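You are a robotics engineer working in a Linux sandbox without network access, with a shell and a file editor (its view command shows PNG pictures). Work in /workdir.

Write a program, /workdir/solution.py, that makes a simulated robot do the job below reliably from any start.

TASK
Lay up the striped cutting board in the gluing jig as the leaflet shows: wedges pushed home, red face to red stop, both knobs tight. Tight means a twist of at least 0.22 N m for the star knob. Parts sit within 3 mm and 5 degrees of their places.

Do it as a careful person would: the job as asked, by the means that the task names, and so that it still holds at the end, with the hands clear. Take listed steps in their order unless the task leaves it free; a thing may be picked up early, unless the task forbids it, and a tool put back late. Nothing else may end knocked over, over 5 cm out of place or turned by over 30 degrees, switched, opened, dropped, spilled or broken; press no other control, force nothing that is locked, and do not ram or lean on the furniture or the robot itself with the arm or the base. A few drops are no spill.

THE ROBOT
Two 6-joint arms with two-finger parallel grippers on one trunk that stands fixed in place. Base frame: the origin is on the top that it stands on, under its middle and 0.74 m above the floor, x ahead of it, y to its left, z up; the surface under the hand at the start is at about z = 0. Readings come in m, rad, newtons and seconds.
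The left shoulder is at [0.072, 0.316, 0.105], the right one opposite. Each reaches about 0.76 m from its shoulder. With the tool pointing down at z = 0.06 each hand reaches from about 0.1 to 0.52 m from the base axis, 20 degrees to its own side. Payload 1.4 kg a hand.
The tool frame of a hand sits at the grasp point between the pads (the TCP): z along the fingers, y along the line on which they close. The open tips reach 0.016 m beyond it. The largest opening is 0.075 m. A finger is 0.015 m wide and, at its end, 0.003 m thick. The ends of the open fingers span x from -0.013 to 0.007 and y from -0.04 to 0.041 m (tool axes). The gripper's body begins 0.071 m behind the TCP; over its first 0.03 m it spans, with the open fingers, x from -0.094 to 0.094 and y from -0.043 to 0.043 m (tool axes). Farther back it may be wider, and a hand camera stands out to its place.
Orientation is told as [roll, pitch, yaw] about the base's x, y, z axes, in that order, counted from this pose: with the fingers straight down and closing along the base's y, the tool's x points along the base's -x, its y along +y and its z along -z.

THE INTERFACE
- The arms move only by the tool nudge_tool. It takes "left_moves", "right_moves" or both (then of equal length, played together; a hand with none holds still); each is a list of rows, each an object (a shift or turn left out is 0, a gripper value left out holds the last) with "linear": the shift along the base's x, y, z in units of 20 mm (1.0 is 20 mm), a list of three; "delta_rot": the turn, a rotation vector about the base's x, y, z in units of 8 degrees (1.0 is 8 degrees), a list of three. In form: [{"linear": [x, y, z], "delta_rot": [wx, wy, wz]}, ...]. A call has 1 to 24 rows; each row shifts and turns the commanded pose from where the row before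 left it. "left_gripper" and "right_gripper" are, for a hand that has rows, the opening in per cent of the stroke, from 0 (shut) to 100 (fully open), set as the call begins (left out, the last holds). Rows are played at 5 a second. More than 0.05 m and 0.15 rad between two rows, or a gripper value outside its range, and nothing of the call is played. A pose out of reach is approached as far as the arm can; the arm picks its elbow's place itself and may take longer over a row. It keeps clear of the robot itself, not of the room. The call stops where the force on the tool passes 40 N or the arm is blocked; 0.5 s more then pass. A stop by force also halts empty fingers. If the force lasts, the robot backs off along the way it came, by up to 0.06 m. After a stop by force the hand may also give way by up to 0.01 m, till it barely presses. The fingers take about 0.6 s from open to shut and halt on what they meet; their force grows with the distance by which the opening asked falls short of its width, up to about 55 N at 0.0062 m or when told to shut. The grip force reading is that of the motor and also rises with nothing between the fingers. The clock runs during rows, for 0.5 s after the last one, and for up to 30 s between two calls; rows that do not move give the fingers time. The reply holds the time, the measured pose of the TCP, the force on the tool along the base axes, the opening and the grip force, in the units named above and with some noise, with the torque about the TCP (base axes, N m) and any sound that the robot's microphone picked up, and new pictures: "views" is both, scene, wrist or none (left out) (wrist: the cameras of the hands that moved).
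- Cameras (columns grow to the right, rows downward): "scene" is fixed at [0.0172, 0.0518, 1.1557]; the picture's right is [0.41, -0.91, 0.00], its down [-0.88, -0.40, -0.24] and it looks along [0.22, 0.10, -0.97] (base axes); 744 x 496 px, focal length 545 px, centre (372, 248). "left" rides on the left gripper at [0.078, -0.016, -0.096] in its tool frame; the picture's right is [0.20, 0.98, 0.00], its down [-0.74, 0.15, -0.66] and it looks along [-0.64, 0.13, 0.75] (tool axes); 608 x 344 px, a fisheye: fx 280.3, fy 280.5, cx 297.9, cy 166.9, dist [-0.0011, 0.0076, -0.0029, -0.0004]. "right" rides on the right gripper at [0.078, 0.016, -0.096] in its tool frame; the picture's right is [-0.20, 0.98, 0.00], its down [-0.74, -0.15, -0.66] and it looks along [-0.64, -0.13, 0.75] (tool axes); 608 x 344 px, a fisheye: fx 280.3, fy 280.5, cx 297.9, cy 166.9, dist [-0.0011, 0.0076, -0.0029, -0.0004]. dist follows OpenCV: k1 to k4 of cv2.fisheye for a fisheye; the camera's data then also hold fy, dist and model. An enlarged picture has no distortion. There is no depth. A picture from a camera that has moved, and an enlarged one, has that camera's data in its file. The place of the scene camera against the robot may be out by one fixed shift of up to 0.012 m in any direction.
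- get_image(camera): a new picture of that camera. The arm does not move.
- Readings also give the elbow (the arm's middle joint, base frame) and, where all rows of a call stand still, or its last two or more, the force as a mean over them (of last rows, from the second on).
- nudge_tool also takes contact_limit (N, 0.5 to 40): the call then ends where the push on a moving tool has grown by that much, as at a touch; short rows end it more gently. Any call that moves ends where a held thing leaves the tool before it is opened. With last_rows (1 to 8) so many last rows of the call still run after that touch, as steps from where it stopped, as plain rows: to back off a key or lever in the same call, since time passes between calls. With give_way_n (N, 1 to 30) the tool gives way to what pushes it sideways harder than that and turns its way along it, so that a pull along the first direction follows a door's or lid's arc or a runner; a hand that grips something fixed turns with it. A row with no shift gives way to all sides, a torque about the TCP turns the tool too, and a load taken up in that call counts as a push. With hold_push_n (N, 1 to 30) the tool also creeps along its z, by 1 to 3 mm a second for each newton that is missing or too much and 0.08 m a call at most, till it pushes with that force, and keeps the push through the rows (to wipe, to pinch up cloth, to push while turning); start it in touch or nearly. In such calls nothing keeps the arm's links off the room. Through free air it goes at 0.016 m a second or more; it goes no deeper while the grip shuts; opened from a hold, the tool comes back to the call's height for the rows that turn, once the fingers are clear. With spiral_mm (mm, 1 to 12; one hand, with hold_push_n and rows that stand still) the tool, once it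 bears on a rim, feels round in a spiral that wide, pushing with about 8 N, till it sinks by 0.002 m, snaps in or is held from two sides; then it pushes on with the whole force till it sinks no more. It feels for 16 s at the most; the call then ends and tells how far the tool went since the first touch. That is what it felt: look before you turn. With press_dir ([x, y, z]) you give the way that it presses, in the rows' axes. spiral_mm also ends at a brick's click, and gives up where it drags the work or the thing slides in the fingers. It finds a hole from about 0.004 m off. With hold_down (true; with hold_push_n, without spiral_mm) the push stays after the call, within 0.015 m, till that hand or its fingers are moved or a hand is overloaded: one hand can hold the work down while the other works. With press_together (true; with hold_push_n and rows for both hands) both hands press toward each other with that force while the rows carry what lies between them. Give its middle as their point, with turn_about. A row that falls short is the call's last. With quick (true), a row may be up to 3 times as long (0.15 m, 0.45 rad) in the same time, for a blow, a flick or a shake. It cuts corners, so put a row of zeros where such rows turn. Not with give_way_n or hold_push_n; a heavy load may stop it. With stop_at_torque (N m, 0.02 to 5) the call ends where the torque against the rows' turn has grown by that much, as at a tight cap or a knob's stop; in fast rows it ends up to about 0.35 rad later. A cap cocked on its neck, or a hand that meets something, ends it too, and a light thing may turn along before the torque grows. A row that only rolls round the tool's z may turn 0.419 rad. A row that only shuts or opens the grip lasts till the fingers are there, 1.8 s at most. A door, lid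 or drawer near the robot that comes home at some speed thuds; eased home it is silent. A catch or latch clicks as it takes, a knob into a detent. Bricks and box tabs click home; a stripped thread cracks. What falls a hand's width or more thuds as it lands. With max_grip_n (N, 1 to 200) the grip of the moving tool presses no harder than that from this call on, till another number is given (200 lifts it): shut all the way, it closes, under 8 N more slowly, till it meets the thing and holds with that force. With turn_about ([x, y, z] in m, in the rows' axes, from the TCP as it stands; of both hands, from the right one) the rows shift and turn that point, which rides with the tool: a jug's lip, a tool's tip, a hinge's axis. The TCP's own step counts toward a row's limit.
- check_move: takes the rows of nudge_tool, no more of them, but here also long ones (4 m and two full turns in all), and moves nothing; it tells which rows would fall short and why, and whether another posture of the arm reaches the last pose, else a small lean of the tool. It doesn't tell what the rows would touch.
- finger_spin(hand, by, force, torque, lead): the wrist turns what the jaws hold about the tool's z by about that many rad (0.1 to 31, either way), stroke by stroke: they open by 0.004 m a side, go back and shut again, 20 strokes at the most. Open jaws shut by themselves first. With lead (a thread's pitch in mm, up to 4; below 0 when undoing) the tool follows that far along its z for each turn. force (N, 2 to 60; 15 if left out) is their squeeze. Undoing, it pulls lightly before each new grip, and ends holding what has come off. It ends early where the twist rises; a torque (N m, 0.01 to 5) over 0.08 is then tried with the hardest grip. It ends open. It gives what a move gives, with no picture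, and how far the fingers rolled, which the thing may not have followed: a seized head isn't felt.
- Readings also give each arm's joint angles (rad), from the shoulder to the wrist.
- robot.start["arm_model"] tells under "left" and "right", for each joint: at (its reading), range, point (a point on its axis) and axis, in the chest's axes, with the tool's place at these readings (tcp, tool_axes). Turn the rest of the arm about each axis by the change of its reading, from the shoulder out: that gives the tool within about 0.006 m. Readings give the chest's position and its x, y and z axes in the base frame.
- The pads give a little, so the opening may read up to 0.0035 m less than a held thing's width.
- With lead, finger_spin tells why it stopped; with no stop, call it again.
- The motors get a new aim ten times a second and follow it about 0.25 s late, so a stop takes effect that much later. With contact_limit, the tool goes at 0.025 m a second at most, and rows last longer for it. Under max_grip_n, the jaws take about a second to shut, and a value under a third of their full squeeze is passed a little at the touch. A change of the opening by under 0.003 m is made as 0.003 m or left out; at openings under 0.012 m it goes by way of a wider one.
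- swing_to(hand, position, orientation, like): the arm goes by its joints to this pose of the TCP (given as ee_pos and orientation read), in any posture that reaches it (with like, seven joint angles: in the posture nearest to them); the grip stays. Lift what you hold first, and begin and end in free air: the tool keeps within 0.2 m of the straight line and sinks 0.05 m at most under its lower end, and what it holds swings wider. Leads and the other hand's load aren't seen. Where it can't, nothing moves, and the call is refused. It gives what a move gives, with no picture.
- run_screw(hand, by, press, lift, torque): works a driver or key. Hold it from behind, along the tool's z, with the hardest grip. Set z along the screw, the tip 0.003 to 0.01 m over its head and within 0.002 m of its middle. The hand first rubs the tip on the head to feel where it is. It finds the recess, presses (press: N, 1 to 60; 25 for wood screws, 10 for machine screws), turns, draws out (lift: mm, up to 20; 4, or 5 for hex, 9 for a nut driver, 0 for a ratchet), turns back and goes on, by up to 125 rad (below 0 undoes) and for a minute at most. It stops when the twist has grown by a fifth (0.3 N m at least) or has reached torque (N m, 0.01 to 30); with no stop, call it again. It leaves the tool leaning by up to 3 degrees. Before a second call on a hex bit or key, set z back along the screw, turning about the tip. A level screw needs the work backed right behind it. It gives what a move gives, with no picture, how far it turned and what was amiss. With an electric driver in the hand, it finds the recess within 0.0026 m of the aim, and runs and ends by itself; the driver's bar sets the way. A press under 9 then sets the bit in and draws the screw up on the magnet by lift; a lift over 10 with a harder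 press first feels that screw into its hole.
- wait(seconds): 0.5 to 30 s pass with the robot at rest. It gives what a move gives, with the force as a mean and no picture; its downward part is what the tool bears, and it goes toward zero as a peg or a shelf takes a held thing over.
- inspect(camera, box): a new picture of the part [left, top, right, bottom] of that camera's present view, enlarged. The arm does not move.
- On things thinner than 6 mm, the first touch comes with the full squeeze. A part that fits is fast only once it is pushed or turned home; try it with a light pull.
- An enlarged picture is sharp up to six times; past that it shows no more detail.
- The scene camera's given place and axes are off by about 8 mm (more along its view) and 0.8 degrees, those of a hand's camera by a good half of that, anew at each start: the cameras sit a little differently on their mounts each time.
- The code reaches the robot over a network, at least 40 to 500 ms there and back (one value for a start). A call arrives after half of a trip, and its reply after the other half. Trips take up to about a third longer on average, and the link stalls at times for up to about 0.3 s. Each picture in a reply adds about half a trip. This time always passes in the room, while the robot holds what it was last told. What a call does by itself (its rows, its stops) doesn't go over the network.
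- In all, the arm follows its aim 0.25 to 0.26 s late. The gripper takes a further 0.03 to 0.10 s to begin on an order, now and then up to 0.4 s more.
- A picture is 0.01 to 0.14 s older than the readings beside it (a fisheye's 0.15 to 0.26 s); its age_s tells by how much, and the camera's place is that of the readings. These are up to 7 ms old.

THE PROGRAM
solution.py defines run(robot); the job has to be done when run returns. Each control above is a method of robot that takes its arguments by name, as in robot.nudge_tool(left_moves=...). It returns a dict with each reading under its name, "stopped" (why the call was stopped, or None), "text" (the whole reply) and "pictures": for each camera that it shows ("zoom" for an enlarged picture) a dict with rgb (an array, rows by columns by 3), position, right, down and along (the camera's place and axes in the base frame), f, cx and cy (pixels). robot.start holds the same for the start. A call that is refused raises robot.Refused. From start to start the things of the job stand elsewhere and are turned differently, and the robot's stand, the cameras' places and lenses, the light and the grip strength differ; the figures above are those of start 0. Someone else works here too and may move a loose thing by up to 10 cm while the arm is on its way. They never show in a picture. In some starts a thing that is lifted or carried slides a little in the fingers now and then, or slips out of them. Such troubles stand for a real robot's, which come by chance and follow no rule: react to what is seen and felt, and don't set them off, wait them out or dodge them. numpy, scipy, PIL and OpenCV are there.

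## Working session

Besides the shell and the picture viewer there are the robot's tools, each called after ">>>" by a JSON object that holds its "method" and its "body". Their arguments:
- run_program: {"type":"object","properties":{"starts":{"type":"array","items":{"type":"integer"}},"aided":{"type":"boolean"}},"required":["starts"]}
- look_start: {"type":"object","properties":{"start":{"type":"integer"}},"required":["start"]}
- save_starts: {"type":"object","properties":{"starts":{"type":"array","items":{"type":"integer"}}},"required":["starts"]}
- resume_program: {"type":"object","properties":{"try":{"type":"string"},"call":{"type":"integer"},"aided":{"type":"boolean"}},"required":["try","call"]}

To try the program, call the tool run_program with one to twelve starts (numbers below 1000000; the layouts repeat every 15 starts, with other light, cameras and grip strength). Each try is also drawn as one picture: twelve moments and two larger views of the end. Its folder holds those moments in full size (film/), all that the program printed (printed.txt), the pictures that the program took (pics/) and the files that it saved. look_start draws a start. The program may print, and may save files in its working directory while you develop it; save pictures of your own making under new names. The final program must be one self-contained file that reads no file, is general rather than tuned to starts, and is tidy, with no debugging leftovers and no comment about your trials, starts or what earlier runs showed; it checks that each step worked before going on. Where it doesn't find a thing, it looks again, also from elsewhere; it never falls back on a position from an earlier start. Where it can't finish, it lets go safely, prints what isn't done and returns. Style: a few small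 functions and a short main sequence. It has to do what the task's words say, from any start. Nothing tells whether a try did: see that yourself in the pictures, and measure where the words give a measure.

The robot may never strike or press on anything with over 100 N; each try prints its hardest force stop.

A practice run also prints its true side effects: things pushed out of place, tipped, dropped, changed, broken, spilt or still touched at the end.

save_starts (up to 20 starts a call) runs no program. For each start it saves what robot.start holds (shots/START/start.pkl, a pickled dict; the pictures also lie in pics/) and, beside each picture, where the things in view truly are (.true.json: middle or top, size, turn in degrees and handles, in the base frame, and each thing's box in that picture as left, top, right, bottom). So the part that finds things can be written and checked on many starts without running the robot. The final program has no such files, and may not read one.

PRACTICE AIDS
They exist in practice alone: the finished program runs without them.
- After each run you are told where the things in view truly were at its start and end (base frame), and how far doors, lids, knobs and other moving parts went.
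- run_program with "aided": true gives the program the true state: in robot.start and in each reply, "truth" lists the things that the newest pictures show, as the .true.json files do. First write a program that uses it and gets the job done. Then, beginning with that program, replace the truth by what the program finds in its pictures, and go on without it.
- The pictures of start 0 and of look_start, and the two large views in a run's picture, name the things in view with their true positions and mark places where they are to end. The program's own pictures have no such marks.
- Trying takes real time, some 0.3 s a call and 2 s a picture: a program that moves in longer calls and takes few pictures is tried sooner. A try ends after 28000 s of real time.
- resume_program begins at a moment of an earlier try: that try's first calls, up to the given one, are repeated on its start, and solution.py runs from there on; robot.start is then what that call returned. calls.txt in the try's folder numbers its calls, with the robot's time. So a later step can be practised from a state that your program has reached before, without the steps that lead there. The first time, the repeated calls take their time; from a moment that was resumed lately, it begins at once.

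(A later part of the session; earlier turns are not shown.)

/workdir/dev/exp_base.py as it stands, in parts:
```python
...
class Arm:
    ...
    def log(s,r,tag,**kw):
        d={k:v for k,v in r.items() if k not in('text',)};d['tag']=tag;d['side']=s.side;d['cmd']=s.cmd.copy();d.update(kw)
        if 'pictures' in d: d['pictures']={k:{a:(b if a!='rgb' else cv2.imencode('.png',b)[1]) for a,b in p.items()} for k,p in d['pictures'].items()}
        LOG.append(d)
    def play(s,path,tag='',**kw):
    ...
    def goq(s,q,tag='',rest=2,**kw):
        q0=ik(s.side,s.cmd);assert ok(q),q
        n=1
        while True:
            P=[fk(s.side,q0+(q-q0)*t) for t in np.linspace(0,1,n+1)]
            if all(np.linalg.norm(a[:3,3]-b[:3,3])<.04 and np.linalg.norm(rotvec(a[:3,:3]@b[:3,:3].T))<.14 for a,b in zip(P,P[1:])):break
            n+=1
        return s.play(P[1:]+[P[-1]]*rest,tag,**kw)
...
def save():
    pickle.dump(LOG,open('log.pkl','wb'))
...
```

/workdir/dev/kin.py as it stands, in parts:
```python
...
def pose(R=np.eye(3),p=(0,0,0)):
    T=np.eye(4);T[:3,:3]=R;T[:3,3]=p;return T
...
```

View /workdir/dev/m1.png

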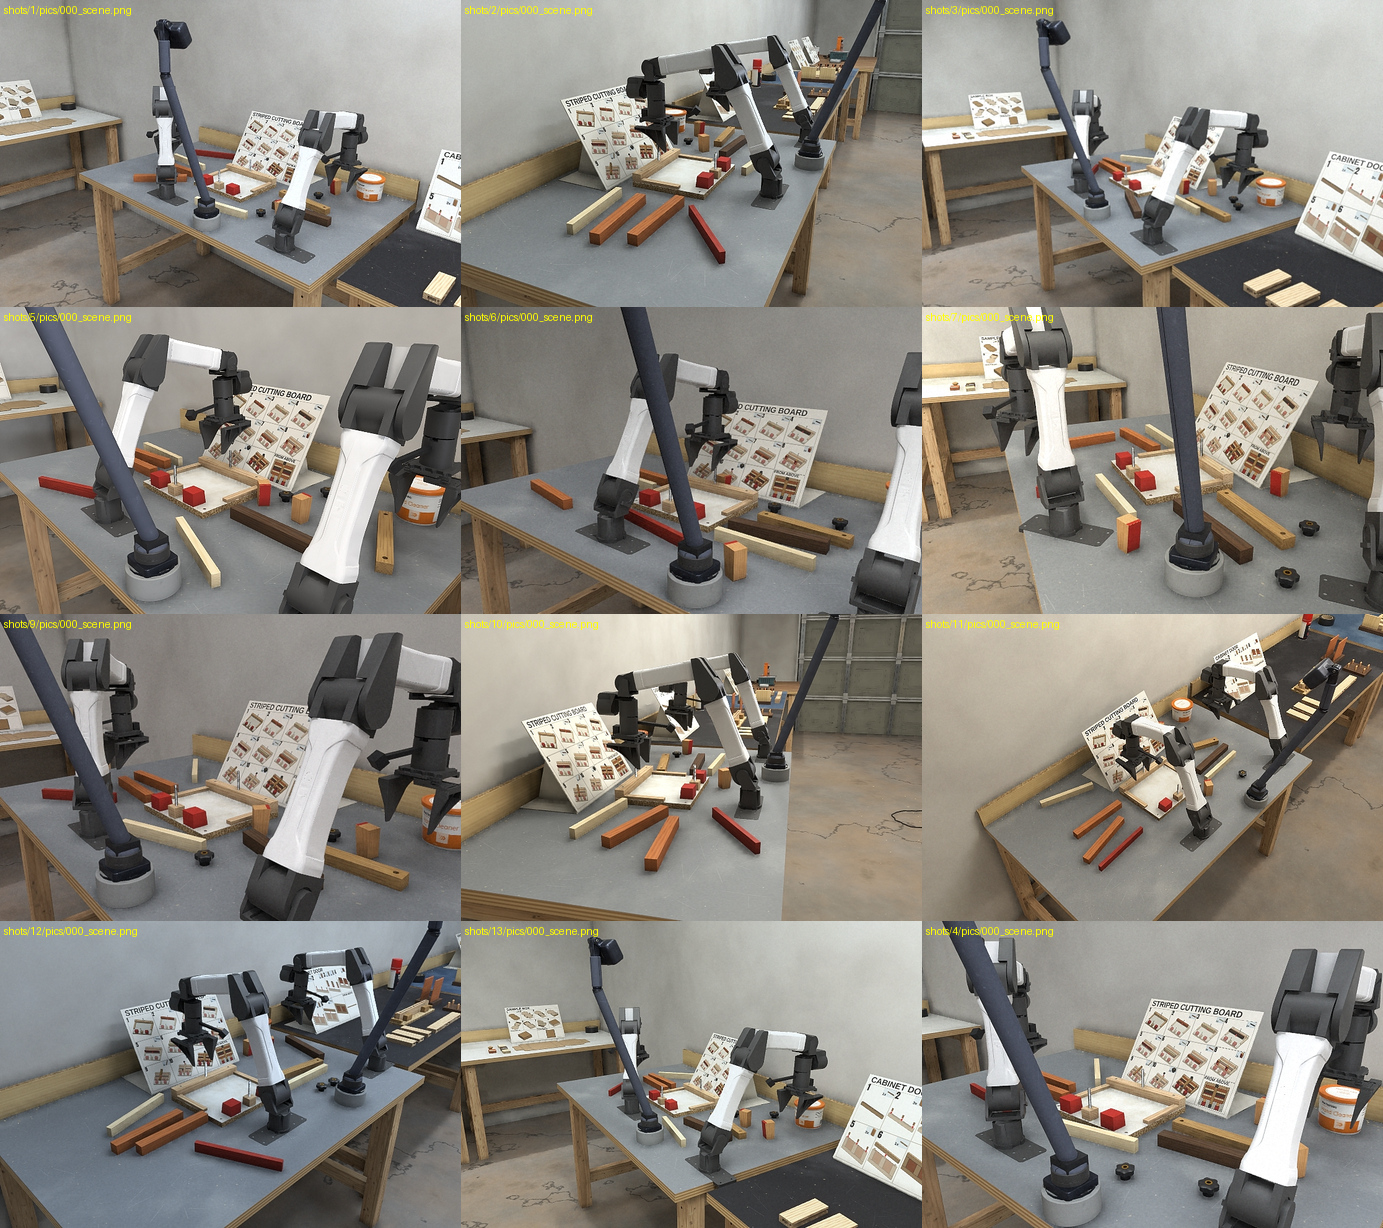

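```bash
cd /workdir; python3 dev/errmodel2.py | tail -8
cat > dev/e5.py <<'E'
def run(robot):
    A={s:Arm(robot,s) for s in('left','right')}
    import io,contextlib
    with contextlib.redirect_stdout(io.StringIO()) as f:
      for a in A.values(): a.play([pose(a.cmd[:3,:3],np.r_[a.cmd[:2,3],.145])]*1,'up')
      sv=lambda a,s:np.array([a,-.1,-.1,-.1,.7*s,-1.9*s])
      A['right'].goq(sv(-.1,-1),'survey',views='wrist',rest=4)
      for a,s in((.6,-1),(.1,-1),(-.4,-1),(-.8,1),(-.3,1),(.2,1),(.7,1)): A['left'].goq(sv(a,s),'survey',views='wrist',rest=4)
      for a,s in((.4,-1),(.9,-1),(.4,1),(-.1,1),(-.6,1)): A['right'].goq(sv(a,s),'survey',views='wrist',rest=4)
    open('out.txt','w').write(f.getvalue())
    print([l for l in f.getvalue().split('\n') if 'STOP' in l])
    save()
E
cat dev/kin.py dev/exp_base.py dev/e5.py > solution.py
```

```text
['off', 'mount', 'btr', 'brot', 'sag', 'lash']
  14 rms [0.64 0.84 0.58 0.11 0.18 0.13] off[ 0.21  0.25 -1.95  4.21  0.25  0.38] btr[15.72 -1.78 -5.4 ] brot[ 0.1  -1.16  0.03] sag[-0.    0.06  0.33  0.57  1.06  0.  ] lash[-0.11  0.06  0.06 -0.01 -0.04 -0.1 ]
  4 rms [0.7  0.71 0.54 0.11 0.17 0.08] off[-0.02 -0.3   2.18 -2.41 -0.06 -0.62] btr[-0.82 -0.62  1.77] brot[ 0.02 -1.26 -0.  ] sag[-0.    0.07  0.01  0.56  0.13 -0.  ] lash[-0.16 -0.04  0.02 -0.02 -0.13 -0.08]
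  8 rms [0.89 0.62 0.85 0.11 0.19 0.13] off[-0.42 -0.86  3.26  2.27  1.58 -3.79] btr[19.15 -5.99  2.46] brot[ 0.53 -0.8  -0.07] sag[ 0.    0.09 -0.12  1.08  0.88  0.  ] lash[-0.14 -0.    0.06  0.01 -0.13 -0.05]
['off', 'mount', 'btr', 'brot', 'sag', 'lash', 'links']
  14 rms [0.61 0.84 0.58 0.11 0.18 0.13] off[ 0.22  0.48 -1.88  4.21  0.25  0.37] btr[15.79 -1.8  -6.65] brot[ 0.1  -1.17  0.04] sag[-0.    0.03  0.3   0.43  1.08 -0.  ] lash[-0.12  0.05  0.04 -0.02 -0.04 -0.1 ] links[ 1.25 -0.52]
  4 rms [0.69 0.72 0.53 0.1  0.17 0.08] off[-0.02 -0.43  2.5  -2.36 -0.07 -0.61] btr[-0.97 -0.52  1.6 ] brot[ 0.03 -1.24 -0.  ] sag[ 0.    0.08 -0.04  0.6   0.11  0.  ] lash[-0.16 -0.05  0.02 -0.03 -0.13 -0.08] links[0.11 0.64]
  8 rms [0.81 0.65 0.84 0.11 0.19 0.13] off[-0.41 -0.53  3.49  2.29  1.59 -3.8 ] btr[19.11 -5.92  0.2 ] brot[ 0.53 -0.79 -0.07] sag[ 0.    0.06 -0.2   0.81  0.88  0.  ] lash[-0.14 -0.03  0.01 -0.01 -0.13 -0.04] links[ 2.32 -0.45]
```

>>> {"method": "run_program", "body": {"starts": [0,1,2,3,4,5,6,7]}}

```text
start 0: the program ran to its end; ended at 50 s after 17 calls; force stops 0; side effects: none; picture: runs/007_start0/film.png
truly, at the start (base frame, m): cherry strip middle [0.308, 0.511, 0.015], turned -74.0 degrees; maple strip middle [0.231, -0.075, 0.015], turned 96.0 degrees; walnut strip middle [0.142, 0.052, 0.015], turned -89.0 degrees; padauk strip middle [0.232, 0.544, 0.015], turned -91.0 degrees; maple strip middle [0.521, 0.519, 0.015], turned 179.0 degrees; cherry strip middle [0.188, 0.405, 0.015], turned 88.0 degrees; wedge middle [0.453, -0.183, 0.033], turned -151.0 degrees; wedge middle [0.409, -0.042, 0.033], turned 90.0 degrees; oak caul middle [0.334, -0.06, 0.013], turned 0.0 degrees; star knob middle [0.387,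 -0.244, 0.012], turned 105.0 degrees; star knob middle [0.495, -0.294, 0.012], turned -11.0 degrees; lid middle [0.637, -0.26, 0.088], turned -90.0 degrees; hand cleaner tub middle [0.637, -0.26, 0.045], turned -90.0 degrees
truly, at the end (base frame, m): cherry strip middle [0.308, 0.511, 0.015], turned -74.0 degrees; maple strip middle [0.231, -0.075, 0.015], turned 96.0 degrees; walnut strip middle [0.142, 0.052, 0.015], turned -89.0 degrees; padauk strip middle [0.232, 0.544, 0.015], turned -91.0 degrees; maple strip middle [0.521, 0.519, 0.015], turned 179.0 degrees; cherry strip middle [0.188, 0.405, 0.015], turned 88.0 degrees; wedge middle [0.453, -0.183, 0.033], turned -151.0 degrees; wedge middle [0.409, -0.042, 0.033], turned 90.0 degrees; oak caul middle [0.334, -0.06, 0.013], turned 0.0 degrees; star knob middle [0.387, -0.244, 0.012], turned 105.0 degrees; star knob middle [0.495, -0.294, 0.012], turned -11.0 degrees; lid middle [0.637, -0.26, 0.088], turned -90.0 degrees; hand cleaner tub middle [0.637, -0.26, 0.045], turned -90.0 degrees
[]

start 1: the program ran to its end; ended at 52 s after 17 calls; force stops 0; side effects: none; picture: runs/007_start1/film.png
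truly, at the start (base frame, m): cherry strip middle [0.291, 0.518, 0.015], turned -88.0 degrees; maple strip middle [0.117, 0.046, 0.015], turned 99.0 degrees; walnut strip middle [0.292, -0.204, 0.015], turned -86.0 degrees; padauk strip middle [0.574, 0.534, 0.015], turned -67.0 degrees; maple strip middle [0.397, 0.544, 0.015], turned -94.0 degrees; cherry strip middle [0.153, 0.465, 0.015], turned 134.0 degrees; wedge middle [0.231, -0.157, 0.033], turned 174.0 degrees; wedge middle [0.575, -0.186, 0.033], turned -107.0 degrees; oak caul middle [0.39, -0.152, 0.013], turned -6.0 degrees; star knob middle [0.191, -0.095, 0.012], turned -17.0 degrees; star knob middle [0.485, -0.162, 0.012], turned 70.0 degrees; lid middle [0.637, -0.31, 0.088], turned -90.0 degrees; hand cleaner tub middle [0.637, -0.31, 0.045], turned -90.0 degrees
truly, at the end (base frame, m): cherry strip middle [0.291, 0.518, 0.015], turned -88.0 degrees; maple strip middle [0.117, 0.046, 0.015], turned 99.0 degrees; walnut strip middle [0.292, -0.204, 0.015], turned -86.0 degrees; padauk strip middle [0.574, 0.534, 0.015], turned -67.0 degrees; maple strip middle [0.397, 0.544, 0.015], turned -94.0 degrees; cherry strip middle [0.153, 0.465, 0.015], turned 134.0 degrees; wedge middle [0.231, -0.157, 0.033], turned 174.0 degrees; wedge middle [0.575, -0.186, 0.033], turned -107.0 degrees; oak caul middle [0.39, -0.152, 0.013], turned -6.0 degrees; star knob middle [0.191, -0.095, 0.012], turned -17.0 degrees; star knob middle [0.485, -0.162, 0.012], turned 70.0 degrees; lid middle [0.637, -0.31, 0.088], turned -90.0 degrees; hand cleaner tub middle [0.637, -0.31, 0.045], turned -90.0 degrees
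[]

start 2: the program ran to its end; ended at 51 s after 17 calls; force stops 0; side effects: none; picture: runs/007_start2/film.png
truly, at the start (base frame, m): cherry strip middle [0.37, 0.631, 0.015], turned 94.0 degrees; maple strip middle [0.165, 0.067, 0.015], turned 82.0 degrees; walnut strip middle [0.3, -0.066, 0.015], turned -92.0 degrees; padauk strip middle [0.143, 0.611, 0.015], turned -49.0 degrees; maple strip middle [0.452, 0.619, 0.015], turned -86.0 degrees; cherry strip middle [0.277, 0.598, 0.015], turned -92.0 degrees; wedge middle [0.404, -0.003, 0.033], turned 53.0 degrees; wedge middle [0.499, -0.185, 0.033], turned -112.0 degrees; oak caul middle [0.384, -0.191, 0.013], turned -174.0 degrees; star knob middle [0.495, -0.059, 0.012], turned 163.0 degrees; leaflet middle [0.601, 0.272, 0.133], turned -93.0 degrees; lid middle [0.637, -0.21, 0.088], turned -90.0 degrees; hand cleaner tub middle [0.637, -0.21, 0.045], turned -90.0 degrees; leaflet middle [0.586, -0.67, 0.133], turned -90.0 degrees; narrow rail middle [0.172, -0.641, 0.01], turned -89.0 degrees
truly, at the end (base frame, m): cherry strip middle [0.37, 0.631, 0.015], turned 94.0 degrees; maple strip middle [0.165, 0.067, 0.015], turned 82.0 degrees; walnut strip middle [0.3, -0.066, 0.015], turned -92.0 degrees; padauk strip middle [0.143, 0.611, 0.015], turned -49.0 degrees; maple strip middle [0.452, 0.619, 0.015], turned -86.0 degrees; cherry strip middle [0.277, 0.598, 0.015], turned -92.0 degrees; wedge middle [0.404, -0.003, 0.033], turned 53.0 degrees; wedge middle [0.499, -0.185, 0.033], turned -112.0 degrees; oak caul middle [0.384, -0.191, 0.013], turned -174.0 degrees; star knob middle [0.196, -0.11, 0.012], turned -141.0 degrees; star knob middle [0.495,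 -0.059, 0.012], turned 163.0 degrees; lid middle [0.637, -0.21, 0.088], turned -90.0 degrees; hand cleaner tub middle [0.637, -0.21, 0.045], turned -90.0 degrees; leaflet middle [0.586, -0.67, 0.133], turned -90.0 degrees
[]

start 3: the program ran to its end; ended at 48 s after 17 calls; force stops 0; side effects: none; picture: runs/007_start3/film.png
truly, at the start (base frame, m): cherry strip middle [0.366, 0.569, 0.015], turned -85.0 degrees; maple strip middle [0.324, -0.085, 0.015], turned -92.0 degrees; walnut strip middle [0.155, 0.004, 0.015], turned 71.0 degrees; padauk strip middle [0.192, 0.489, 0.015], turned -127.0 degrees; maple strip middle [0.522, 0.585, 0.015], turned 123.0 degrees; cherry strip middle [0.304, 0.515, 0.015], turned -92.0 degrees; wedge middle [0.418, 0.021, 0.033], turned -4.0 degrees; wedge middle [0.511, -0.052, 0.033], turned 155.0 degrees; oak caul middle [0.369, -0.194, 0.013], turned -180.0 degrees; star knob middle [0.521, -0.175, 0.012], turned 66.0 degrees; star knob middle [0.482, -0.244, 0.012], turned -155.0 degrees; lid middle [0.637, -0.26, 0.088], turned -90.0 degrees; hand cleaner tub middle [0.637, -0.26, 0.045], turned -90.0 degrees
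truly, at the end (base frame, m): cherry strip middle [0.366, 0.569, 0.015], turned -85.0 degrees; maple strip middle [0.324, -0.085, 0.015], turned -92.0 degrees; walnut strip middle [0.155, 0.004, 0.015], turned 71.0 degrees; padauk strip middle [0.192, 0.489, 0.015], turned -127.0 degrees; maple strip middle [0.522, 0.585, 0.015], turned 123.0 degrees; cherry strip middle [0.304, 0.515, 0.015], turned -92.0 degrees; wedge middle [0.418, 0.021, 0.033], turned -4.0 degrees; wedge middle [0.511, -0.052, 0.033], turned 155.0 degrees; oak caul middle [0.369, -0.194, 0.013], turned -180.0 degrees; star knob middle [0.521, -0.175, 0.012], turned 66.0 degrees; star knob middle [0.482, -0.244, 0.012], turned -155.0 degrees; lid middle [0.637, -0.26, 0.088], turned -90.0 degrees; hand cleaner tub middle [0.637, -0.26, 0.045], turned -90.0 degrees
[]

start 4: the program ran to its end; ended at 53 s after 17 calls; force stops 0; side effects: none; picture: runs/007_start4/film.png
truly, at the start (base frame, m): cherry strip middle [0.367, 0.565, 0.015], turned -92.0 degrees; maple strip middle [0.192, 0.163, 0.015], turned -79.0 degrees; walnut strip middle [0.296, -0.09, 0.015], turned -82.0 degrees; padauk strip middle [0.16, 0.568, 0.015], turned -94.0 degrees; maple strip middle [0.529, 0.513, 0.015], turned 48.0 degrees; cherry strip middle [0.303, 0.519, 0.015], turned -90.0 degrees; wedge middle [0.347, -0.252, 0.033], turned 149.0 degrees; wedge middle [0.53, -0.106, 0.033], turned 88.0 degrees; oak caul middle [0.372, -0.067, 0.013], turned 2.0 degrees; star knob middle [0.126, -0.005, 0.012], turned -83.0 degrees; star knob middle [0.184, -0.159, 0.012], turned -136.0 degrees; lid middle [0.637, -0.26, 0.088], turned -90.0 degrees; hand cleaner tub middle [0.637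, -0.26, 0.045], turned -90.0 degrees
truly, at the end (base frame, m): cherry strip middle [0.367, 0.565, 0.015], turned -92.0 degrees; maple strip middle [0.192, 0.163, 0.015], turned -79.0 degrees; walnut strip middle [0.296, -0.09, 0.015], turned -82.0 degrees; padauk strip middle [0.16, 0.568, 0.015], turned -94.0 degrees; maple strip middle [0.529, 0.513, 0.015], turned 48.0 degrees; cherry strip middle [0.303, 0.519, 0.015], turned -90.0 degrees; wedge middle [0.347, -0.252, 0.033], turned 149.0 degrees; wedge middle [0.53, -0.106, 0.033], turned 88.0 degrees; oak caul middle [0.372, -0.067, 0.013], turned 2.0 degrees; star knob middle [0.126, -0.005, 0.012], turned -83.0 degrees; star knob middle [0.184, -0.159, 0.012], turned -136.0 degrees; lid middle [0.637, -0.26, 0.088], turned -90.0 degrees; hand cleaner tub middle [0.637, -0.26, 0.045], turned -90.0 degrees
[]

start 5: the program ran to its end; ended at 48 s after 17 calls; force stops 0; side effects: none; picture: runs/007_start5/film.png
truly, at the start (base frame, m): cherry strip middle [0.358, 0.623, 0.015], turned -84.0 degrees; maple strip middle [0.119, 0.029, 0.015], turned -110.0 degrees; walnut strip middle [0.299, -0.02, 0.015], turned -89.0 degrees; padauk strip middle [0.052, 0.515, 0.015], turned 113.0 degrees; maple strip middle [0.42, 0.614, 0.015], turned -92.0 degrees; cherry strip middle [0.289, 0.586, 0.015], turned -88.0 degrees; wedge middle [0.4, 0.096, 0.033], turned -38.0 degrees; wedge middle [0.404, -0.026, 0.033], turned 84.0 degrees; oak caul middle [0.453, -0.217, 0.013], turned 116.0 degrees; star knob middle [0.465, 0.072, 0.012], turned -176.0 degrees; star knob middle [0.573, 0.012, 0.012], turned 0.0 degrees; leaflet middle [0.612, 0.298, 0.133], turned -92.0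 degrees; lid middle [0.637, -0.21, 0.088], turned -90.0 degrees; hand cleaner tub middle [0.637, -0.21, 0.045], turned -90.0 degrees; leaflet middle [0.586, -0.67, 0.133], turned -90.0 degrees; narrow rail middle [0.172, -0.641, 0.01], turned -89.0 degrees
truly, at the end (base frame, m): cherry strip middle [0.358, 0.623, 0.015], turned -84.0 degrees; maple strip middle [0.119, 0.029, 0.015], turned -110.0 degrees; walnut strip middle [0.299, -0.02, 0.015], turned -89.0 degrees; padauk strip middle [0.052, 0.515, 0.015], turned 113.0 degrees; maple strip middle [0.42, 0.614, 0.015], turned -92.0 degrees; cherry strip middle [0.289, 0.586, 0.015], turned -88.0 degrees; wedge middle [0.4, 0.096, 0.033], turned -38.0 degrees; wedge middle [0.404, -0.026, 0.033], turned 84.0 degrees; oak caul middle [0.453, -0.217, 0.013], turned 116.0 degrees; star knob middle [0.465, 0.072, 0.012], turned -176.0 degrees; star knob middle [0.573, 0.012, 0.012], turned 0.0 degrees; lid middle [0.637, -0.21, 0.088], turned -90.0 degrees; hand cleaner tub middle [0.637, -0.21, 0.045], turned -90.0 degrees; leaflet middle [0.586, -0.67, 0.133], turned -90.0 degrees
[]

start 6: the program ran to its end; ended at 56 s after 17 calls; force stops 0; side effects: none; picture: runs/007_start6/film.png
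truly, at the start (base frame, m): cherry strip middle [0.449, 0.58, 0.015], turned 85.0 degrees; maple strip middle [0.216, -0.014, 0.015], turned -89.0 degrees; walnut strip middle [0.299, -0.006, 0.015], turned -82.0 degrees; padauk strip middle [0.147, 0.25, 0.015], turned -99.0 degrees; maple strip middle [0.375, 0.571, 0.015], turned -95.0 degrees; cherry strip middle [0.127, 0.653, 0.015], turned 80.0 degrees; wedge middle [0.098, -0.022, 0.033], turned 158.0 degrees; wedge middle [0.483, 0.273, 0.033], turned -5.0 degrees; oak caul middle [0.376, -0.037, 0.013], turned -1.0 degrees; star knob middle [0.459, 0.084, 0.012], turned 148.0 degrees; star knob middle [0.463, -0.097, 0.012], turned -173.0 degrees; leaflet middle [0.623, 0.251, 0.133], turned -91.0 degrees; lid middle [0.637, -0.21, 0.088], turned -90.0 degrees; hand cleaner tub middle [0.637, -0.21, 0.045], turned -90.0 degrees; leaflet middle [0.586, -0.67, 0.133], turned -90.0 degrees
truly, at the end (base frame, m): cherry strip middle [0.449, 0.58, 0.015], turned 85.0 degrees; maple strip middle [0.216, -0.014, 0.015], turned -89.0 degrees; walnut strip middle [0.299, -0.006, 0.015], turned -82.0 degrees; padauk strip middle [0.147, 0.25, 0.015], turned -99.0 degrees; maple strip middle [0.375, 0.571, 0.015], turned -95.0 degrees; cherry strip middle [0.127, 0.653, 0.015], turned 80.0 degrees; wedge middle [0.098, -0.022, 0.033], turned 158.0 degrees; wedge middle [0.483, 0.273, 0.033], turned -5.0 degrees; oak caul middle [0.376, -0.037, 0.013], turned -1.0 degrees; star knob middle [0.459, 0.084, 0.012], turned 148.0 degrees; star knob middle [0.463, -0.097, 0.012], turned -173.0 degrees; lid middle [0.637, -0.21, 0.088], turned -90.0 degrees; hand cleaner tub middle [0.637, -0.21, 0.045], turned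 -90.0 degrees; leaflet middle [0.586, -0.67, 0.133], turned -90.0 degrees
[]

start 7: the program ran to its end; ended at 38 s after 17 calls; force stops 1, the hardest at 45 N; side effects: none; picture: runs/007_start7/film.png
truly, at the start (base frame, m): cherry strip middle [0.639, 0.394, 0.015], turned -127.0 degrees; maple strip middle [0.213, 0.264, 0.015], turned 47.0 degrees; walnut strip middle [0.157, 0.017, 0.015], turned -130.0 degrees; padauk strip middle [0.28, 0.482, 0.015], turned -163.0 degrees; maple strip middle [0.702, 0.338, 0.015], turned -134.0 degrees; cherry strip middle [0.556, 0.568, 0.015], turned 143.0 degrees; wedge middle [0.042, 0.142, 0.033], turned -28.0 degrees; wedge middle [0.4, -0.093, 0.033], turned -116.0 degrees; oak caul middle [0.24, -0.056, 0.013], turned -45.0 degrees; star knob middle [0.042, -0.149, 0.012], turned 29.0 degrees; star knob middle [0.229, -0.174, 0.012], turned -33.0 degrees; lid middle [0.267, -0.351, 0.088], turned -135.0 degrees; hand cleaner tub middle [0.267, -0.351, 0.045], turned -135.0 degrees; leaflet middle [0.627, 0.035, 0.133], turned -135.0 degrees
truly, at the end (base frame, m): cherry strip middle [0.639, 0.394, 0.015], turned -127.0 degrees; maple strip middle [0.213, 0.264, 0.015], turned 47.0 degrees; walnut strip middle [0.157, 0.017, 0.015], turned -130.0 degrees; padauk strip middle [0.28, 0.482, 0.015], turned -163.0 degrees; maple strip middle [0.702, 0.338, 0.015], turned -134.0 degrees; cherry strip middle [0.556, 0.568, 0.015], turned 143.0 degrees; wedge middle [0.042, 0.142, 0.033], turned -28.0 degrees; wedge middle [0.4, -0.093, 0.033], turned -116.0 degrees; oak caul middle [0.24, -0.056, 0.013], turned -45.0 degrees; star knob middle [0.042, -0.149, 0.012], turned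 29.0 degrees; star knob middle [0.229, -0.174, 0.012], turned -33.0 degrees; lid middle [0.267, -0.351, 0.088], turned -135.0 degrees; hand cleaner tub middle [0.267, -0.351, 0.045], turned -135.0 degrees; leaflet middle [0.627, 0.035, 0.133], turned -135.0 degrees
['STOP stopped in row 2 (right hand): the force on the tool passed its limit at 45 N (the readings are from after the stop); the commanded pose is now the measured one']
```

```bash
cd /workdir; cut -c1-170 runs/007_start7/out.txt; cat runs/007_start7/calls.txt | cut -c1-150 | head -20
```

```text
up t 0.9 err mm [ 3.4  3.1 -4.8] deg [ 0.81 -0.62 -0.01] F [-1.5, 0.0, -0.8] M [-0.01, -0.03, -0.04]
up t 1.8 err mm [ 2.2  1.1 -1.2] deg [ 0.16 -1.2  -0.  ] F [-4.3, -1.0, -1.6] M [0.04, -0.03, 0.05]
survey t 6.4 err mm [  2.2  59.4 -49.8] deg [18.37 -0.58  1.58] F [-13.2, 33.5, -13.7] M [-2.93, -2.98, -0.71]
STOP stopped in row 2 (right hand): the force on the tool passed its limit at 45 N (the readings are from after the stop); the commanded pose is now the measured one
survey t 7.7 err mm [-178.5  172.5 -170.9] deg [  52.1   -13.27 -126.78] F [0.4, 0.6, 0.9] M [-0.07, -0.02, 0.04]
survey t 10.2 err mm [-176.2  177.4 -169.9] deg [  40.07  -37.37 -128.07] F [1.6, 1.9, 1.2] M [-0.05, -0.05, -0.05]
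survey t 11.5 err mm [-109.1  251.1 -170.5] deg [  23.31  -46.49 -112.71] F [1.7, 0.2, 2.4] M [-0.02, -0.06, -0.04]
survey t 13.8 err mm [-196.6  121.4 -169. ] deg [-42.96   5.47  91.48] F [-1.8, 2.3, -2.6] M [-0.03, -0.03, -0.08]
survey t 16.3 err mm [-202.1  119.3 -169.5] deg [-38.31 -16.44  92.53] F [-1.8, -2.4, -2.2] M [0.01, 0.02, 0.02]
survey t 18.8 err mm [-196.6  117.6 -169.4] deg [-26.03 -33.56  91.13] F [-1.8, -3.9, -2.5] M [0.05, 0.01, -0.03]
survey t 21.3 err mm [-196.1  123.3 -164.9] deg [ -6.64 -42.93  90.33] F [-1.3, -6.6, -3.7] M [0.01, -0.01, 0.01]
survey t 23.8 err mm [ -2.3  56.2 -53.2] deg [16.55  8.79  0.72] F [-3.4, -2.6, -3.6] M [0.0, 0.02, -0.05]
survey t 26.3 err mm [ -0.5  52.9 -52.4] deg [ 9.86 15.11  0.52] F [-2.3, -3.4, -4.3] M [-0.03, 0.02, -0.07]
survey t 34.4 err mm [ -1.8  54.2 -59. ] deg [-20.73  -7.77   4.55] F [-2.9, -1.6, -3.6] M [-0.02, -0.11, 0.04]
survey t 35.7 err mm [-42.8 142.2 -58.2] deg [-21.65   0.44  22.33] F [1.8, 1.0, 0.7] M [0.01, -0.05, 0.05]
survey t 38.2 err mm [-41.2 137.5 -53. ] deg [-18.84  10.25  21.86] F [2.1, 0.6, 2.1] M [-0.04, -0.05, -0.03]
1 0.9 s nudge_tool
2 1.8 s nudge_tool
3 6.4 s nudge_tool
4 7.7 s nudge_tool
5 10.2 s nudge_tool
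6 11.5 s nudge_tool
7 12.6 s nudge_tool
8 13.8 s nudge_tool
9 16.3 s nudge_tool
10 18.8 s nudge_tool
11 21.3 s nudge_tool
12 23.8 s nudge_tool
13 26.3 s nudge_tool
14 32.0 s nudge_tool
15 34.4 s nudge_tool
16 35.7 s nudge_tool
17 38.2 s nudge_tool
```

View /workdir/runs/007_start7/film.png

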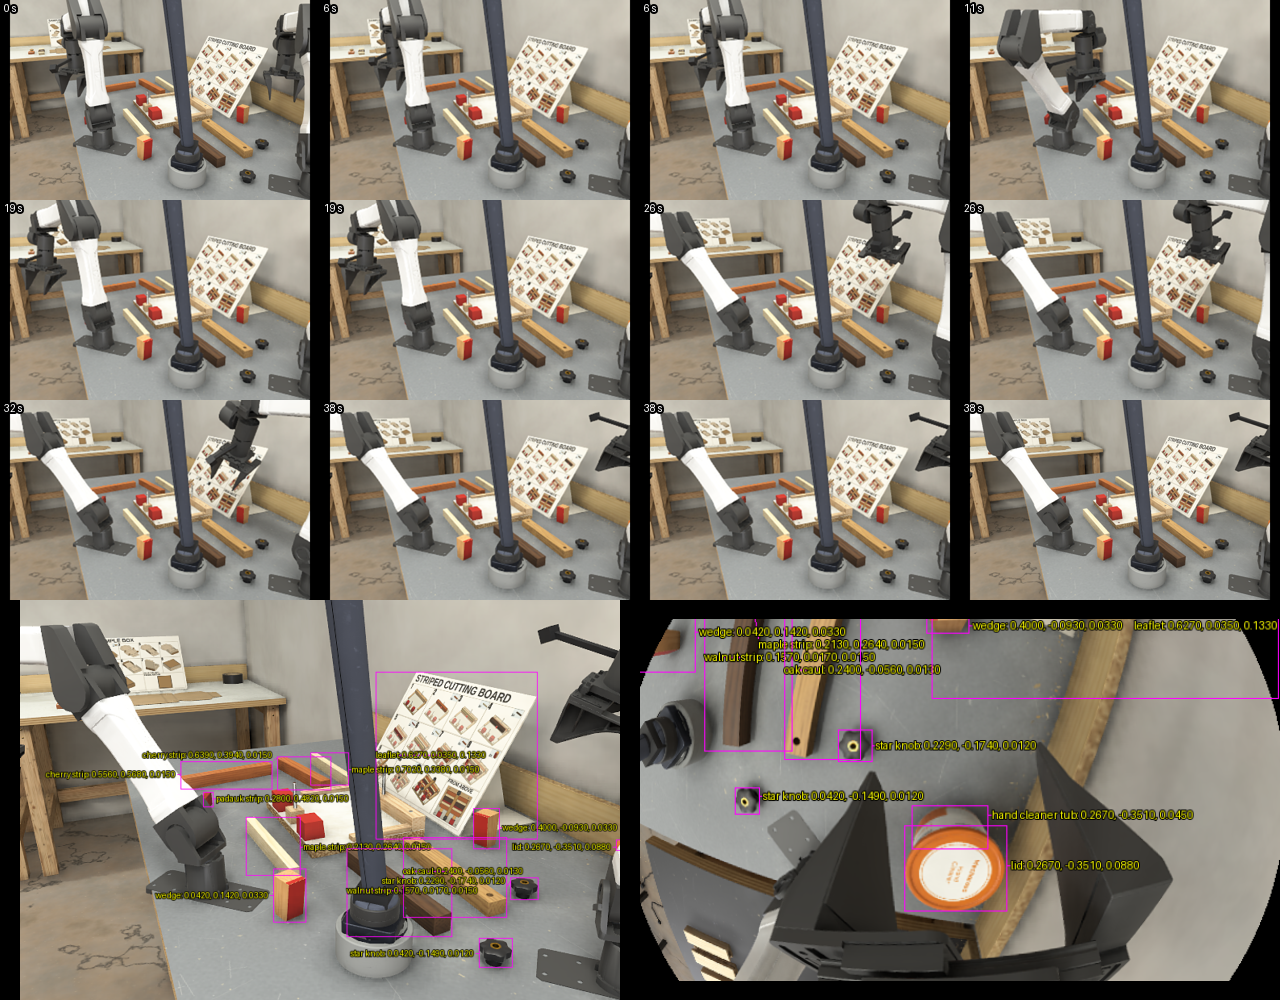

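```bash
cd /workdir
cat > dev/e5.py <<'E'
def run(robot):
    A={s:Arm(robot,s) for s in('left','right')}
    import io,contextlib
    with contextlib.redirect_stdout(io.StringIO()) as f:
      for a in A.values(): a.play([pose(a.cmd[:3,:3],np.r_[a.cmd[:2,3],.145])]*1,'up')
      sv=lambda a,s:np.array([a,-.1,-.1,-.1,.7*s,-1.9*s])
      for a,s in((.4,-1),(-.1,-1),(-.5,-1),(-.8,1),(-.3,1),(.2,1),(.7,1)): A['left'].goq(sv(a,s),'survey',views='wrist',rest=4)
      V=((-.1,1),(.4,1),(.9,-1),(.4,-1),(-.1,-1),(-.6,1))
      if robot.start['right_ee_pos'][1]>-.25: V=((-.1,1),(.4,1),(.9,-1),(.55,-1))
      for a,s in V: A['right'].goq(sv(a,s),'survey',views='wrist',rest=4)
    open('out.txt','w').write(f.getvalue())
    print([l for l in f.getvalue().split('\n') if 'STOP' in l])
    save()
E
cat dev/kin.py dev/exp_base.py dev/e5.py > solution.py
```

```text
(no output)
```

>>> {"method": "run_program", "body": {"starts": [7,8,9,10,11,12,13,14]}}

```text
start 7: the program ran to its end; ended at 47 s after 15 calls; force stops 0; side effects: none; picture: runs/008_start7/film.png
truly, at the start (base frame, m): cherry strip middle [0.639, 0.394, 0.015], turned -127.0 degrees; maple strip middle [0.213, 0.264, 0.015], turned 47.0 degrees; walnut strip middle [0.157, 0.017, 0.015], turned -130.0 degrees; padauk strip middle [0.28, 0.482, 0.015], turned -163.0 degrees; maple strip middle [0.702, 0.338, 0.015], turned -134.0 degrees; cherry strip middle [0.556, 0.568, 0.015], turned 143.0 degrees; wedge middle [0.042, 0.142, 0.033], turned -28.0 degrees; wedge middle [0.4, -0.093, 0.033], turned -116.0 degrees; oak caul middle [0.24, -0.056, 0.013], turned -45.0 degrees; star knob middle [0.042, -0.149, 0.012], turned 29.0 degrees; star knob middle [0.229, -0.174, 0.012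], turned -33.0 degrees; lid middle [0.267, -0.351, 0.088], turned -135.0 degrees; hand cleaner tub middle [0.267, -0.351, 0.045], turned -135.0 degrees; leaflet middle [0.627, 0.035, 0.133], turned -135.0 degrees
truly, at the end (base frame, m): cherry strip middle [0.639, 0.394, 0.015], turned -127.0 degrees; maple strip middle [0.213, 0.264, 0.015], turned 47.0 degrees; walnut strip middle [0.157, 0.017, 0.015], turned -130.0 degrees; padauk strip middle [0.28, 0.482, 0.015], turned -163.0 degrees; maple strip middle [0.702, 0.338, 0.015], turned -134.0 degrees; cherry strip middle [0.556, 0.568, 0.015], turned 143.0 degrees; wedge middle [0.042, 0.142, 0.033], turned -28.0 degrees; wedge middle [0.4, -0.093, 0.033], turned -116.0 degrees; oak caul middle [0.24, -0.056, 0.013], turned -45.0 degrees; star knob middle [0.042, -0.149, 0.012], turned 29.0 degrees; star knob middle [0.229, -0.174, 0.012], turned -33.0 degrees; lid middle [0.267, -0.351, 0.088], turned -135.0 degrees; leaflet middle [0.627, 0.035, 0.133], turned -135.0 degrees
[]

start 8: the program ran to its end; ended at 55 s after 18 calls; force stops 0; side effects: none; picture: runs/008_start8/film.png
truly, at the start (base frame, m): cherry strip middle [0.378, 0.58, 0.015], turned -63.0 degrees; maple strip middle [0.113, 0.032, 0.015], turned -71.0 degrees; walnut strip middle [0.282, -0.069, 0.015], turned -100.0 degrees; padauk strip middle [0.218, 0.558, 0.015], turned -101.0 degrees; maple strip middle [0.502, 0.677, 0.015], turned -88.0 degrees; cherry strip middle [0.079, 0.539, 0.015], turned -119.0 degrees; wedge middle [0.459, 0.056, 0.033], turned 29.0 degrees; wedge middle [0.488, 0.252, 0.033], turned -163.0 degrees; oak caul middle [0.367, -0.046, 0.013], turned 4.0 degrees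; star knob middle [0.571, -0.042, 0.012], turned 89.0 degrees; star knob middle [0.503, -0.154, 0.012], turned -81.0 degrees; leaflet middle [0.621, 0.28, 0.133], turned -90.0 degrees; lid middle [0.637, -0.21, 0.088], turned -90.0 degrees; hand cleaner tub middle [0.637, -0.21, 0.045], turned -90.0 degrees; leaflet middle [0.586, -0.67, 0.133], turned -90.0 degrees; narrow rail middle [0.172, -0.641, 0.01], turned -89.0 degrees
truly, at the end (base frame, m): cherry strip middle [0.378, 0.58, 0.015], turned -63.0 degrees; maple strip middle [0.113, 0.032, 0.015], turned -71.0 degrees; walnut strip middle [0.282, -0.069, 0.015], turned -100.0 degrees; padauk strip middle [0.218, 0.558, 0.015], turned -101.0 degrees; maple strip middle [0.502, 0.677, 0.015], turned -88.0 degrees; cherry strip middle [0.079, 0.539, 0.015], turned -119.0 degrees; wedge middle [0.459, 0.056, 0.033], turned 29.0 degrees; wedge middle [0.488, 0.252, 0.033], turned -163.0 degrees; oak caul middle [0.367, -0.046, 0.013], turned 4.0 degrees; star knob middle [0.571, -0.042, 0.012], turned 89.0 degrees; star knob middle [0.503, -0.154, 0.012], turned -81.0 degrees; lid middle [0.637, -0.21, 0.088], turned -90.0 degrees; hand cleaner tub middle [0.637, -0.21, 0.045], turned -90.0 degrees; leaflet middle [0.586, -0.67, 0.133], turned -90.0 degrees
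[]

start 9: the program ran to its end; ended at 60 s after 18 calls; force stops 0; side effects: none; picture: runs/008_start9/film.png
truly, at the start (base frame, m): cherry strip middle [0.364, 0.556, 0.015], turned -89.0 degrees; maple strip middle [0.156, 0.153, 0.015], turned 109.0 degrees; walnut strip middle [0.281, -0.095, 0.015], turned -101.0 degrees; padauk strip middle [0.121, 0.574, 0.015], turned 128.0 degrees; maple strip middle [0.551, 0.597, 0.015], turned 55.0 degrees; cherry strip middle [0.278, 0.524, 0.015], turned -96.0 degrees; wedge middle [0.444, -0.186, 0.033], turned 169.0 degrees; wedge middle [0.36, 0.041, 0.033], turned 57.0 degrees; oak caul middle [0.369, -0.188, 0.013], turned -173.0 degrees; star knob middle [0.168, 0.001, 0.012], turned -90.0 degrees; star knob middle [0.451, -0.093, 0.012], turned -64.0 degrees; lid middle [0.637, -0.26, 0.088], turned -90.0 degrees; hand cleaner tub middle [0.637, -0.26, 0.045], turned -90.0 degrees
truly, at the end (base frame, m): cherry strip middle [0.364, 0.556, 0.015], turned -89.0 degrees; maple strip middle [0.156, 0.153, 0.015], turned 109.0 degrees; walnut strip middle [0.281, -0.095, 0.015], turned -101.0 degrees; padauk strip middle [0.121, 0.574, 0.015], turned 128.0 degrees; maple strip middle [0.551, 0.597, 0.015], turned 55.0 degrees; cherry strip middle [0.278, 0.524, 0.015], turned -96.0 degrees; wedge middle [0.444, -0.186, 0.033], turned 169.0 degrees; wedge middle [0.36, 0.041, 0.033], turned 57.0 degrees; oak caul middle [0.369, -0.188, 0.013], turned -173.0 degrees; star knob middle [0.168, 0.001, 0.012], turned -90.0 degrees; star knob middle [0.451, -0.093, 0.012], turned -64.0 degrees; lid middle [0.637, -0.26, 0.088], turned -90.0 degrees; hand cleaner tub middle [0.637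, -0.26, 0.045], turned -90.0 degrees
[]

start 10: the program ran to its end; ended at 55 s after 18 calls; force stops 0; side effects: none; picture: runs/008_start10/film.png
truly, at the start (base frame, m): cherry strip middle [0.328, 0.537, 0.015], turned -109.0 degrees; maple strip middle [0.232, -0.095, 0.015], turned -92.0 degrees; walnut strip middle [0.305, -0.072, 0.015], turned -85.0 degrees; padauk strip middle [0.079, 0.503, 0.015], turned -54.0 degrees; maple strip middle [0.446, 0.508, 0.015], turned -101.0 degrees; cherry strip middle [0.234, 0.611, 0.015], turned 94.0 degrees; wedge middle [0.161, 0.141, 0.033], turned -51.0 degrees; wedge middle [0.398, -0.277, 0.033], turned -114.0 degrees; oak caul middle [0.441, -0.056, 0.013], turned 12.0 degrees; star knob middle [0.43, -0.214, 0.012], turned 76.0 degrees; leaflet middle [0.63, 0.263, 0.133], turned -91.0 degrees; lid middle [0.637, -0.26, 0.088], turned -90.0 degrees; hand cleaner tub middle [0.637, -0.26, 0.045], turned -90.0 degrees
truly, at the end (base frame, m): cherry strip middle [0.328, 0.537, 0.015], turned -109.0 degrees; maple strip middle [0.232, -0.095, 0.015], turned -92.0 degrees; walnut strip middle [0.305, -0.072, 0.015], turned -85.0 degrees; padauk strip middle [0.079, 0.503, 0.015], turned -54.0 degrees; maple strip middle [0.446, 0.508, 0.015], turned -101.0 degrees; cherry strip middle [0.234, 0.611, 0.015], turned 94.0 degrees; wedge middle [0.161, 0.141, 0.033], turned -51.0 degrees; wedge middle [0.398, -0.277, 0.033], turned -114.0 degrees; oak caul middle [0.441, -0.056, 0.013], turned 12.0 degrees; star knob middle [0.134, 0.019, 0.012], turned -85.0 degrees; star knob middle [0.43, -0.214, 0.012], turned 76.0 degrees; lid middle [0.637, -0.26, 0.088], turned -90.0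 degrees; hand cleaner tub middle [0.637, -0.26, 0.045], turned -90.0 degrees
[]

start 11: the program ran to its end; ended at 57 s after 18 calls; force stops 0; side effects: none; picture: runs/008_start11/film.png
truly, at the start (base frame, m): cherry strip middle [0.411, 0.54, 0.015], turned -91.0 degrees; maple strip middle [0.239, -0.071, 0.015], turned -87.0 degrees; walnut strip middle [0.299, -0.086, 0.015], turned -86.0 degrees; padauk strip middle [0.233, 0.578, 0.015], turned -86.0 degrees; maple strip middle [0.615, 0.539, 0.015], turned -108.0 degrees; cherry strip middle [0.314, 0.593, 0.015], turned 102.0 degrees; wedge middle [0.623, -0.075, 0.033], turned 33.0 degrees; wedge middle [0.18, 0.104, 0.033], turned 57.0 degrees; oak caul middle [0.413, -0.107, 0.013], turned -23.0 degrees; star knob middle [0.552, -0.17, 0.012], turned -179.0 degrees; star knob middle [0.131, -0.093, 0.012], turned -112.0 degrees; leaflet middle [0.605, 0.188, 0.133], turned -84.0 degrees; lid middle [0.637, -0.26, 0.088], turned -90.0 degrees; hand cleaner tub middle [0.637, -0.26, 0.045], turned -90.0 degrees
truly, at the end (base frame, m): cherry strip middle [0.411, 0.54, 0.015], turned -91.0 degrees; maple strip middle [0.239, -0.071, 0.015], turned -87.0 degrees; walnut strip middle [0.299, -0.086, 0.015], turned -86.0 degrees; padauk strip middle [0.233, 0.578, 0.015], turned -86.0 degrees; maple strip middle [0.615, 0.539, 0.015], turned -108.0 degrees; cherry strip middle [0.314, 0.593, 0.015], turned 102.0 degrees; wedge middle [0.623, -0.075, 0.033], turned 33.0 degrees; wedge middle [0.18, 0.104, 0.033], turned 57.0 degrees; oak caul middle [0.413, -0.107, 0.013], turned -23.0 degrees; star knob middle [0.552, -0.17, 0.012], turned -179.0 degrees; star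 knob middle [0.131, -0.093, 0.012], turned -112.0 degrees; lid middle [0.637, -0.26, 0.088], turned -90.0 degrees; hand cleaner tub middle [0.637, -0.26, 0.045], turned -90.0 degrees
[]

start 12: the program ran to its end; ended at 60 s after 18 calls; force stops 0; side effects: none; picture: runs/008_start12/film.png
truly, at the start (base frame, m): cherry strip middle [0.297, 0.592, 0.015], turned 94.0 degrees; maple strip middle [0.187, -0.02, 0.015], turned -91.0 degrees; walnut strip middle [0.367, -0.253, 0.015], turned -18.0 degrees; padauk strip middle [0.037, 0.499, 0.015], turned -156.0 degrees; maple strip middle [0.399, 0.562, 0.015], turned 105.0 degrees; cherry strip middle [0.241, 0.547, 0.015], turned -89.0 degrees; wedge middle [0.496, -0.047, 0.033], turned -95.0 degrees; wedge middle [0.458, -0.136, 0.033], turned -133.0 degrees; oak caul middle [0.248, -0.059, 0.013], turned -7.0 degrees; star knob middle [0.098, -0.058, 0.012], turned -89.0 degrees; star knob middle [0.106, 0.006, 0.012], turned -127.0 degrees; leaflet middle [0.577, 0.235, 0.133], turned -91.0 degrees; lid middle [0.587, -0.21, 0.088], turned -90.0 degrees; hand cleaner tub middle [0.587, -0.21, 0.045], turned -90.0 degrees; leaflet middle [0.536, -0.67, 0.133], turned -90.0 degrees
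truly, at the end (base frame, m): cherry strip middle [0.297, 0.592, 0.015], turned 94.0 degrees; maple strip middle [0.187, -0.02, 0.015], turned -91.0 degrees; walnut strip middle [0.367, -0.253, 0.015], turned -18.0 degrees; padauk strip middle [0.037, 0.499, 0.015], turned -156.0 degrees; maple strip middle [0.399, 0.562, 0.015], turned 105.0 degrees; cherry strip middle [0.241, 0.547, 0.015], turned -89.0 degrees; wedge middle [0.496, -0.047, 0.033], turned -95.0 degrees; wedge middle [0.458, -0.136, 0.033], turned -133.0 degrees; oak caul middle [0.248, -0.059, 0.013], turned -7.0 degrees; star knob middle [0.098, -0.058, 0.012], turned -89.0 degrees; star knob middle [0.106, 0.006, 0.012], turned -127.0 degrees; lid middle [0.587, -0.21, 0.088], turned -90.0 degrees; hand cleaner tub middle [0.587, -0.21, 0.045], turned -90.0 degrees; leaflet middle [0.536, -0.67, 0.133], turned -90.0 degrees
[]

start 13: the program ran to its end; ended at 64 s after 18 calls; force stops 0; side effects: none; picture: runs/008_start13/film.png
truly, at the start (base frame, m): cherry strip middle [0.311, 0.58, 0.015], turned -90.0 degrees; maple strip middle [0.094, -0.004, 0.015], turned 79.0 degrees; walnut strip middle [0.211, -0.056, 0.015], turned -80.0 degrees; padauk strip middle [0.148, 0.634, 0.015], turned 40.0 degrees; maple strip middle [0.493, 0.641, 0.015], turned 135.0 degrees; cherry strip middle [0.364, 0.61, 0.015], turned 93.0 degrees; wedge middle [0.37, -0.085, 0.033], turned -162.0 degrees; wedge middle [0.369, -0.22, 0.033], turned -105.0 degrees; oak caul middle [0.303, -0.061, 0.013], turned 172.0 degrees; star knob middle [0.525, -0.082, 0.012], turned -62.0 degrees; star knob middle [0.398, 0.013, 0.012], turned -12.0 degrees; lid middle [0.587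, -0.21, 0.088], turned -90.0 degrees; hand cleaner tub middle [0.587, -0.21, 0.045], turned -90.0 degrees; leaflet middle [0.536, -0.67, 0.133], turned -90.0 degrees
truly, at the end (base frame, m): cherry strip middle [0.311, 0.58, 0.015], turned -90.0 degrees; maple strip middle [0.094, -0.004, 0.015], turned 79.0 degrees; walnut strip middle [0.211, -0.056, 0.015], turned -80.0 degrees; padauk strip middle [0.148, 0.634, 0.015], turned 40.0 degrees; maple strip middle [0.493, 0.641, 0.015], turned 135.0 degrees; cherry strip middle [0.364, 0.61, 0.015], turned 93.0 degrees; wedge middle [0.37, -0.085, 0.033], turned -162.0 degrees; wedge middle [0.369, -0.22, 0.033], turned -105.0 degrees; oak caul middle [0.303, -0.061, 0.013], turned 172.0 degrees; star knob middle [0.525, -0.082, 0.012], turned -62.0 degrees; star knob middle [0.398, 0.013, 0.012], turned -12.0 degrees; lid middle [0.587, -0.21, 0.088], turned -90.0 degrees; hand cleaner tub middle [0.587, -0.21, 0.045], turned -90.0 degrees; leaflet middle [0.536, -0.67, 0.133], turned -90.0 degrees
[]

start 14: the program ran to its end; ended at 64 s after 18 calls; force stops 0; side effects: none; picture: runs/008_start14/film.png
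truly, at the start (base frame, m): cherry strip middle [0.377, 0.558, 0.015], turned -85.0 degrees; maple strip middle [0.237, -0.07, 0.015], turned -91.0 degrees; walnut strip middle [0.281, -0.053, 0.015], turned -91.0 degrees; padauk strip middle [0.141, 0.367, 0.015], turned 83.0 degrees; maple strip middle [0.444, 0.544, 0.015], turned -85.0 degrees; cherry strip middle [0.291, 0.562, 0.015], turned -92.0 degrees; wedge middle [0.184, 0.114, 0.033], turned -154.0 degrees; wedge middle [0.539, -0.09, 0.033], turned -137.0 degrees; oak caul middle [0.501, -0.008, 0.013], turned -98.0 degrees; star knob middle [0.167, 0.042, 0.012], turned -45.0 degrees; star knob middle [0.374, -0.146, 0.012], turned -131.0 degrees; lid middle [0.637, -0.26, 0.088], turned -90.0 degrees; hand cleaner tub middle [0.637, -0.26, 0.045], turned -90.0 degrees
truly, at the end (base frame, m): cherry strip middle [0.377, 0.558, 0.015], turned -85.0 degrees; maple strip middle [0.237, -0.07, 0.015], turned -91.0 degrees; walnut strip middle [0.281, -0.053, 0.015], turned -91.0 degrees; padauk strip middle [0.141, 0.367, 0.015], turned 83.0 degrees; maple strip middle [0.444, 0.544, 0.015], turned -85.0 degrees; cherry strip middle [0.291, 0.562, 0.015], turned -92.0 degrees; wedge middle [0.184, 0.114, 0.033], turned -154.0 degrees; wedge middle [0.539, -0.09, 0.033], turned -137.0 degrees; oak caul middle [0.501, -0.008, 0.013], turned -98.0 degrees; star knob middle [0.167, 0.042, 0.012], turned -45.0 degrees; star knob middle [0.374, -0.146, 0.012], turned -131.0 degrees; lid middle [0.637, -0.26, 0.088], turned -90.0 degrees; hand cleaner tub middle [0.637, -0.26, 0.045], turned -90.0 degrees
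[]
```

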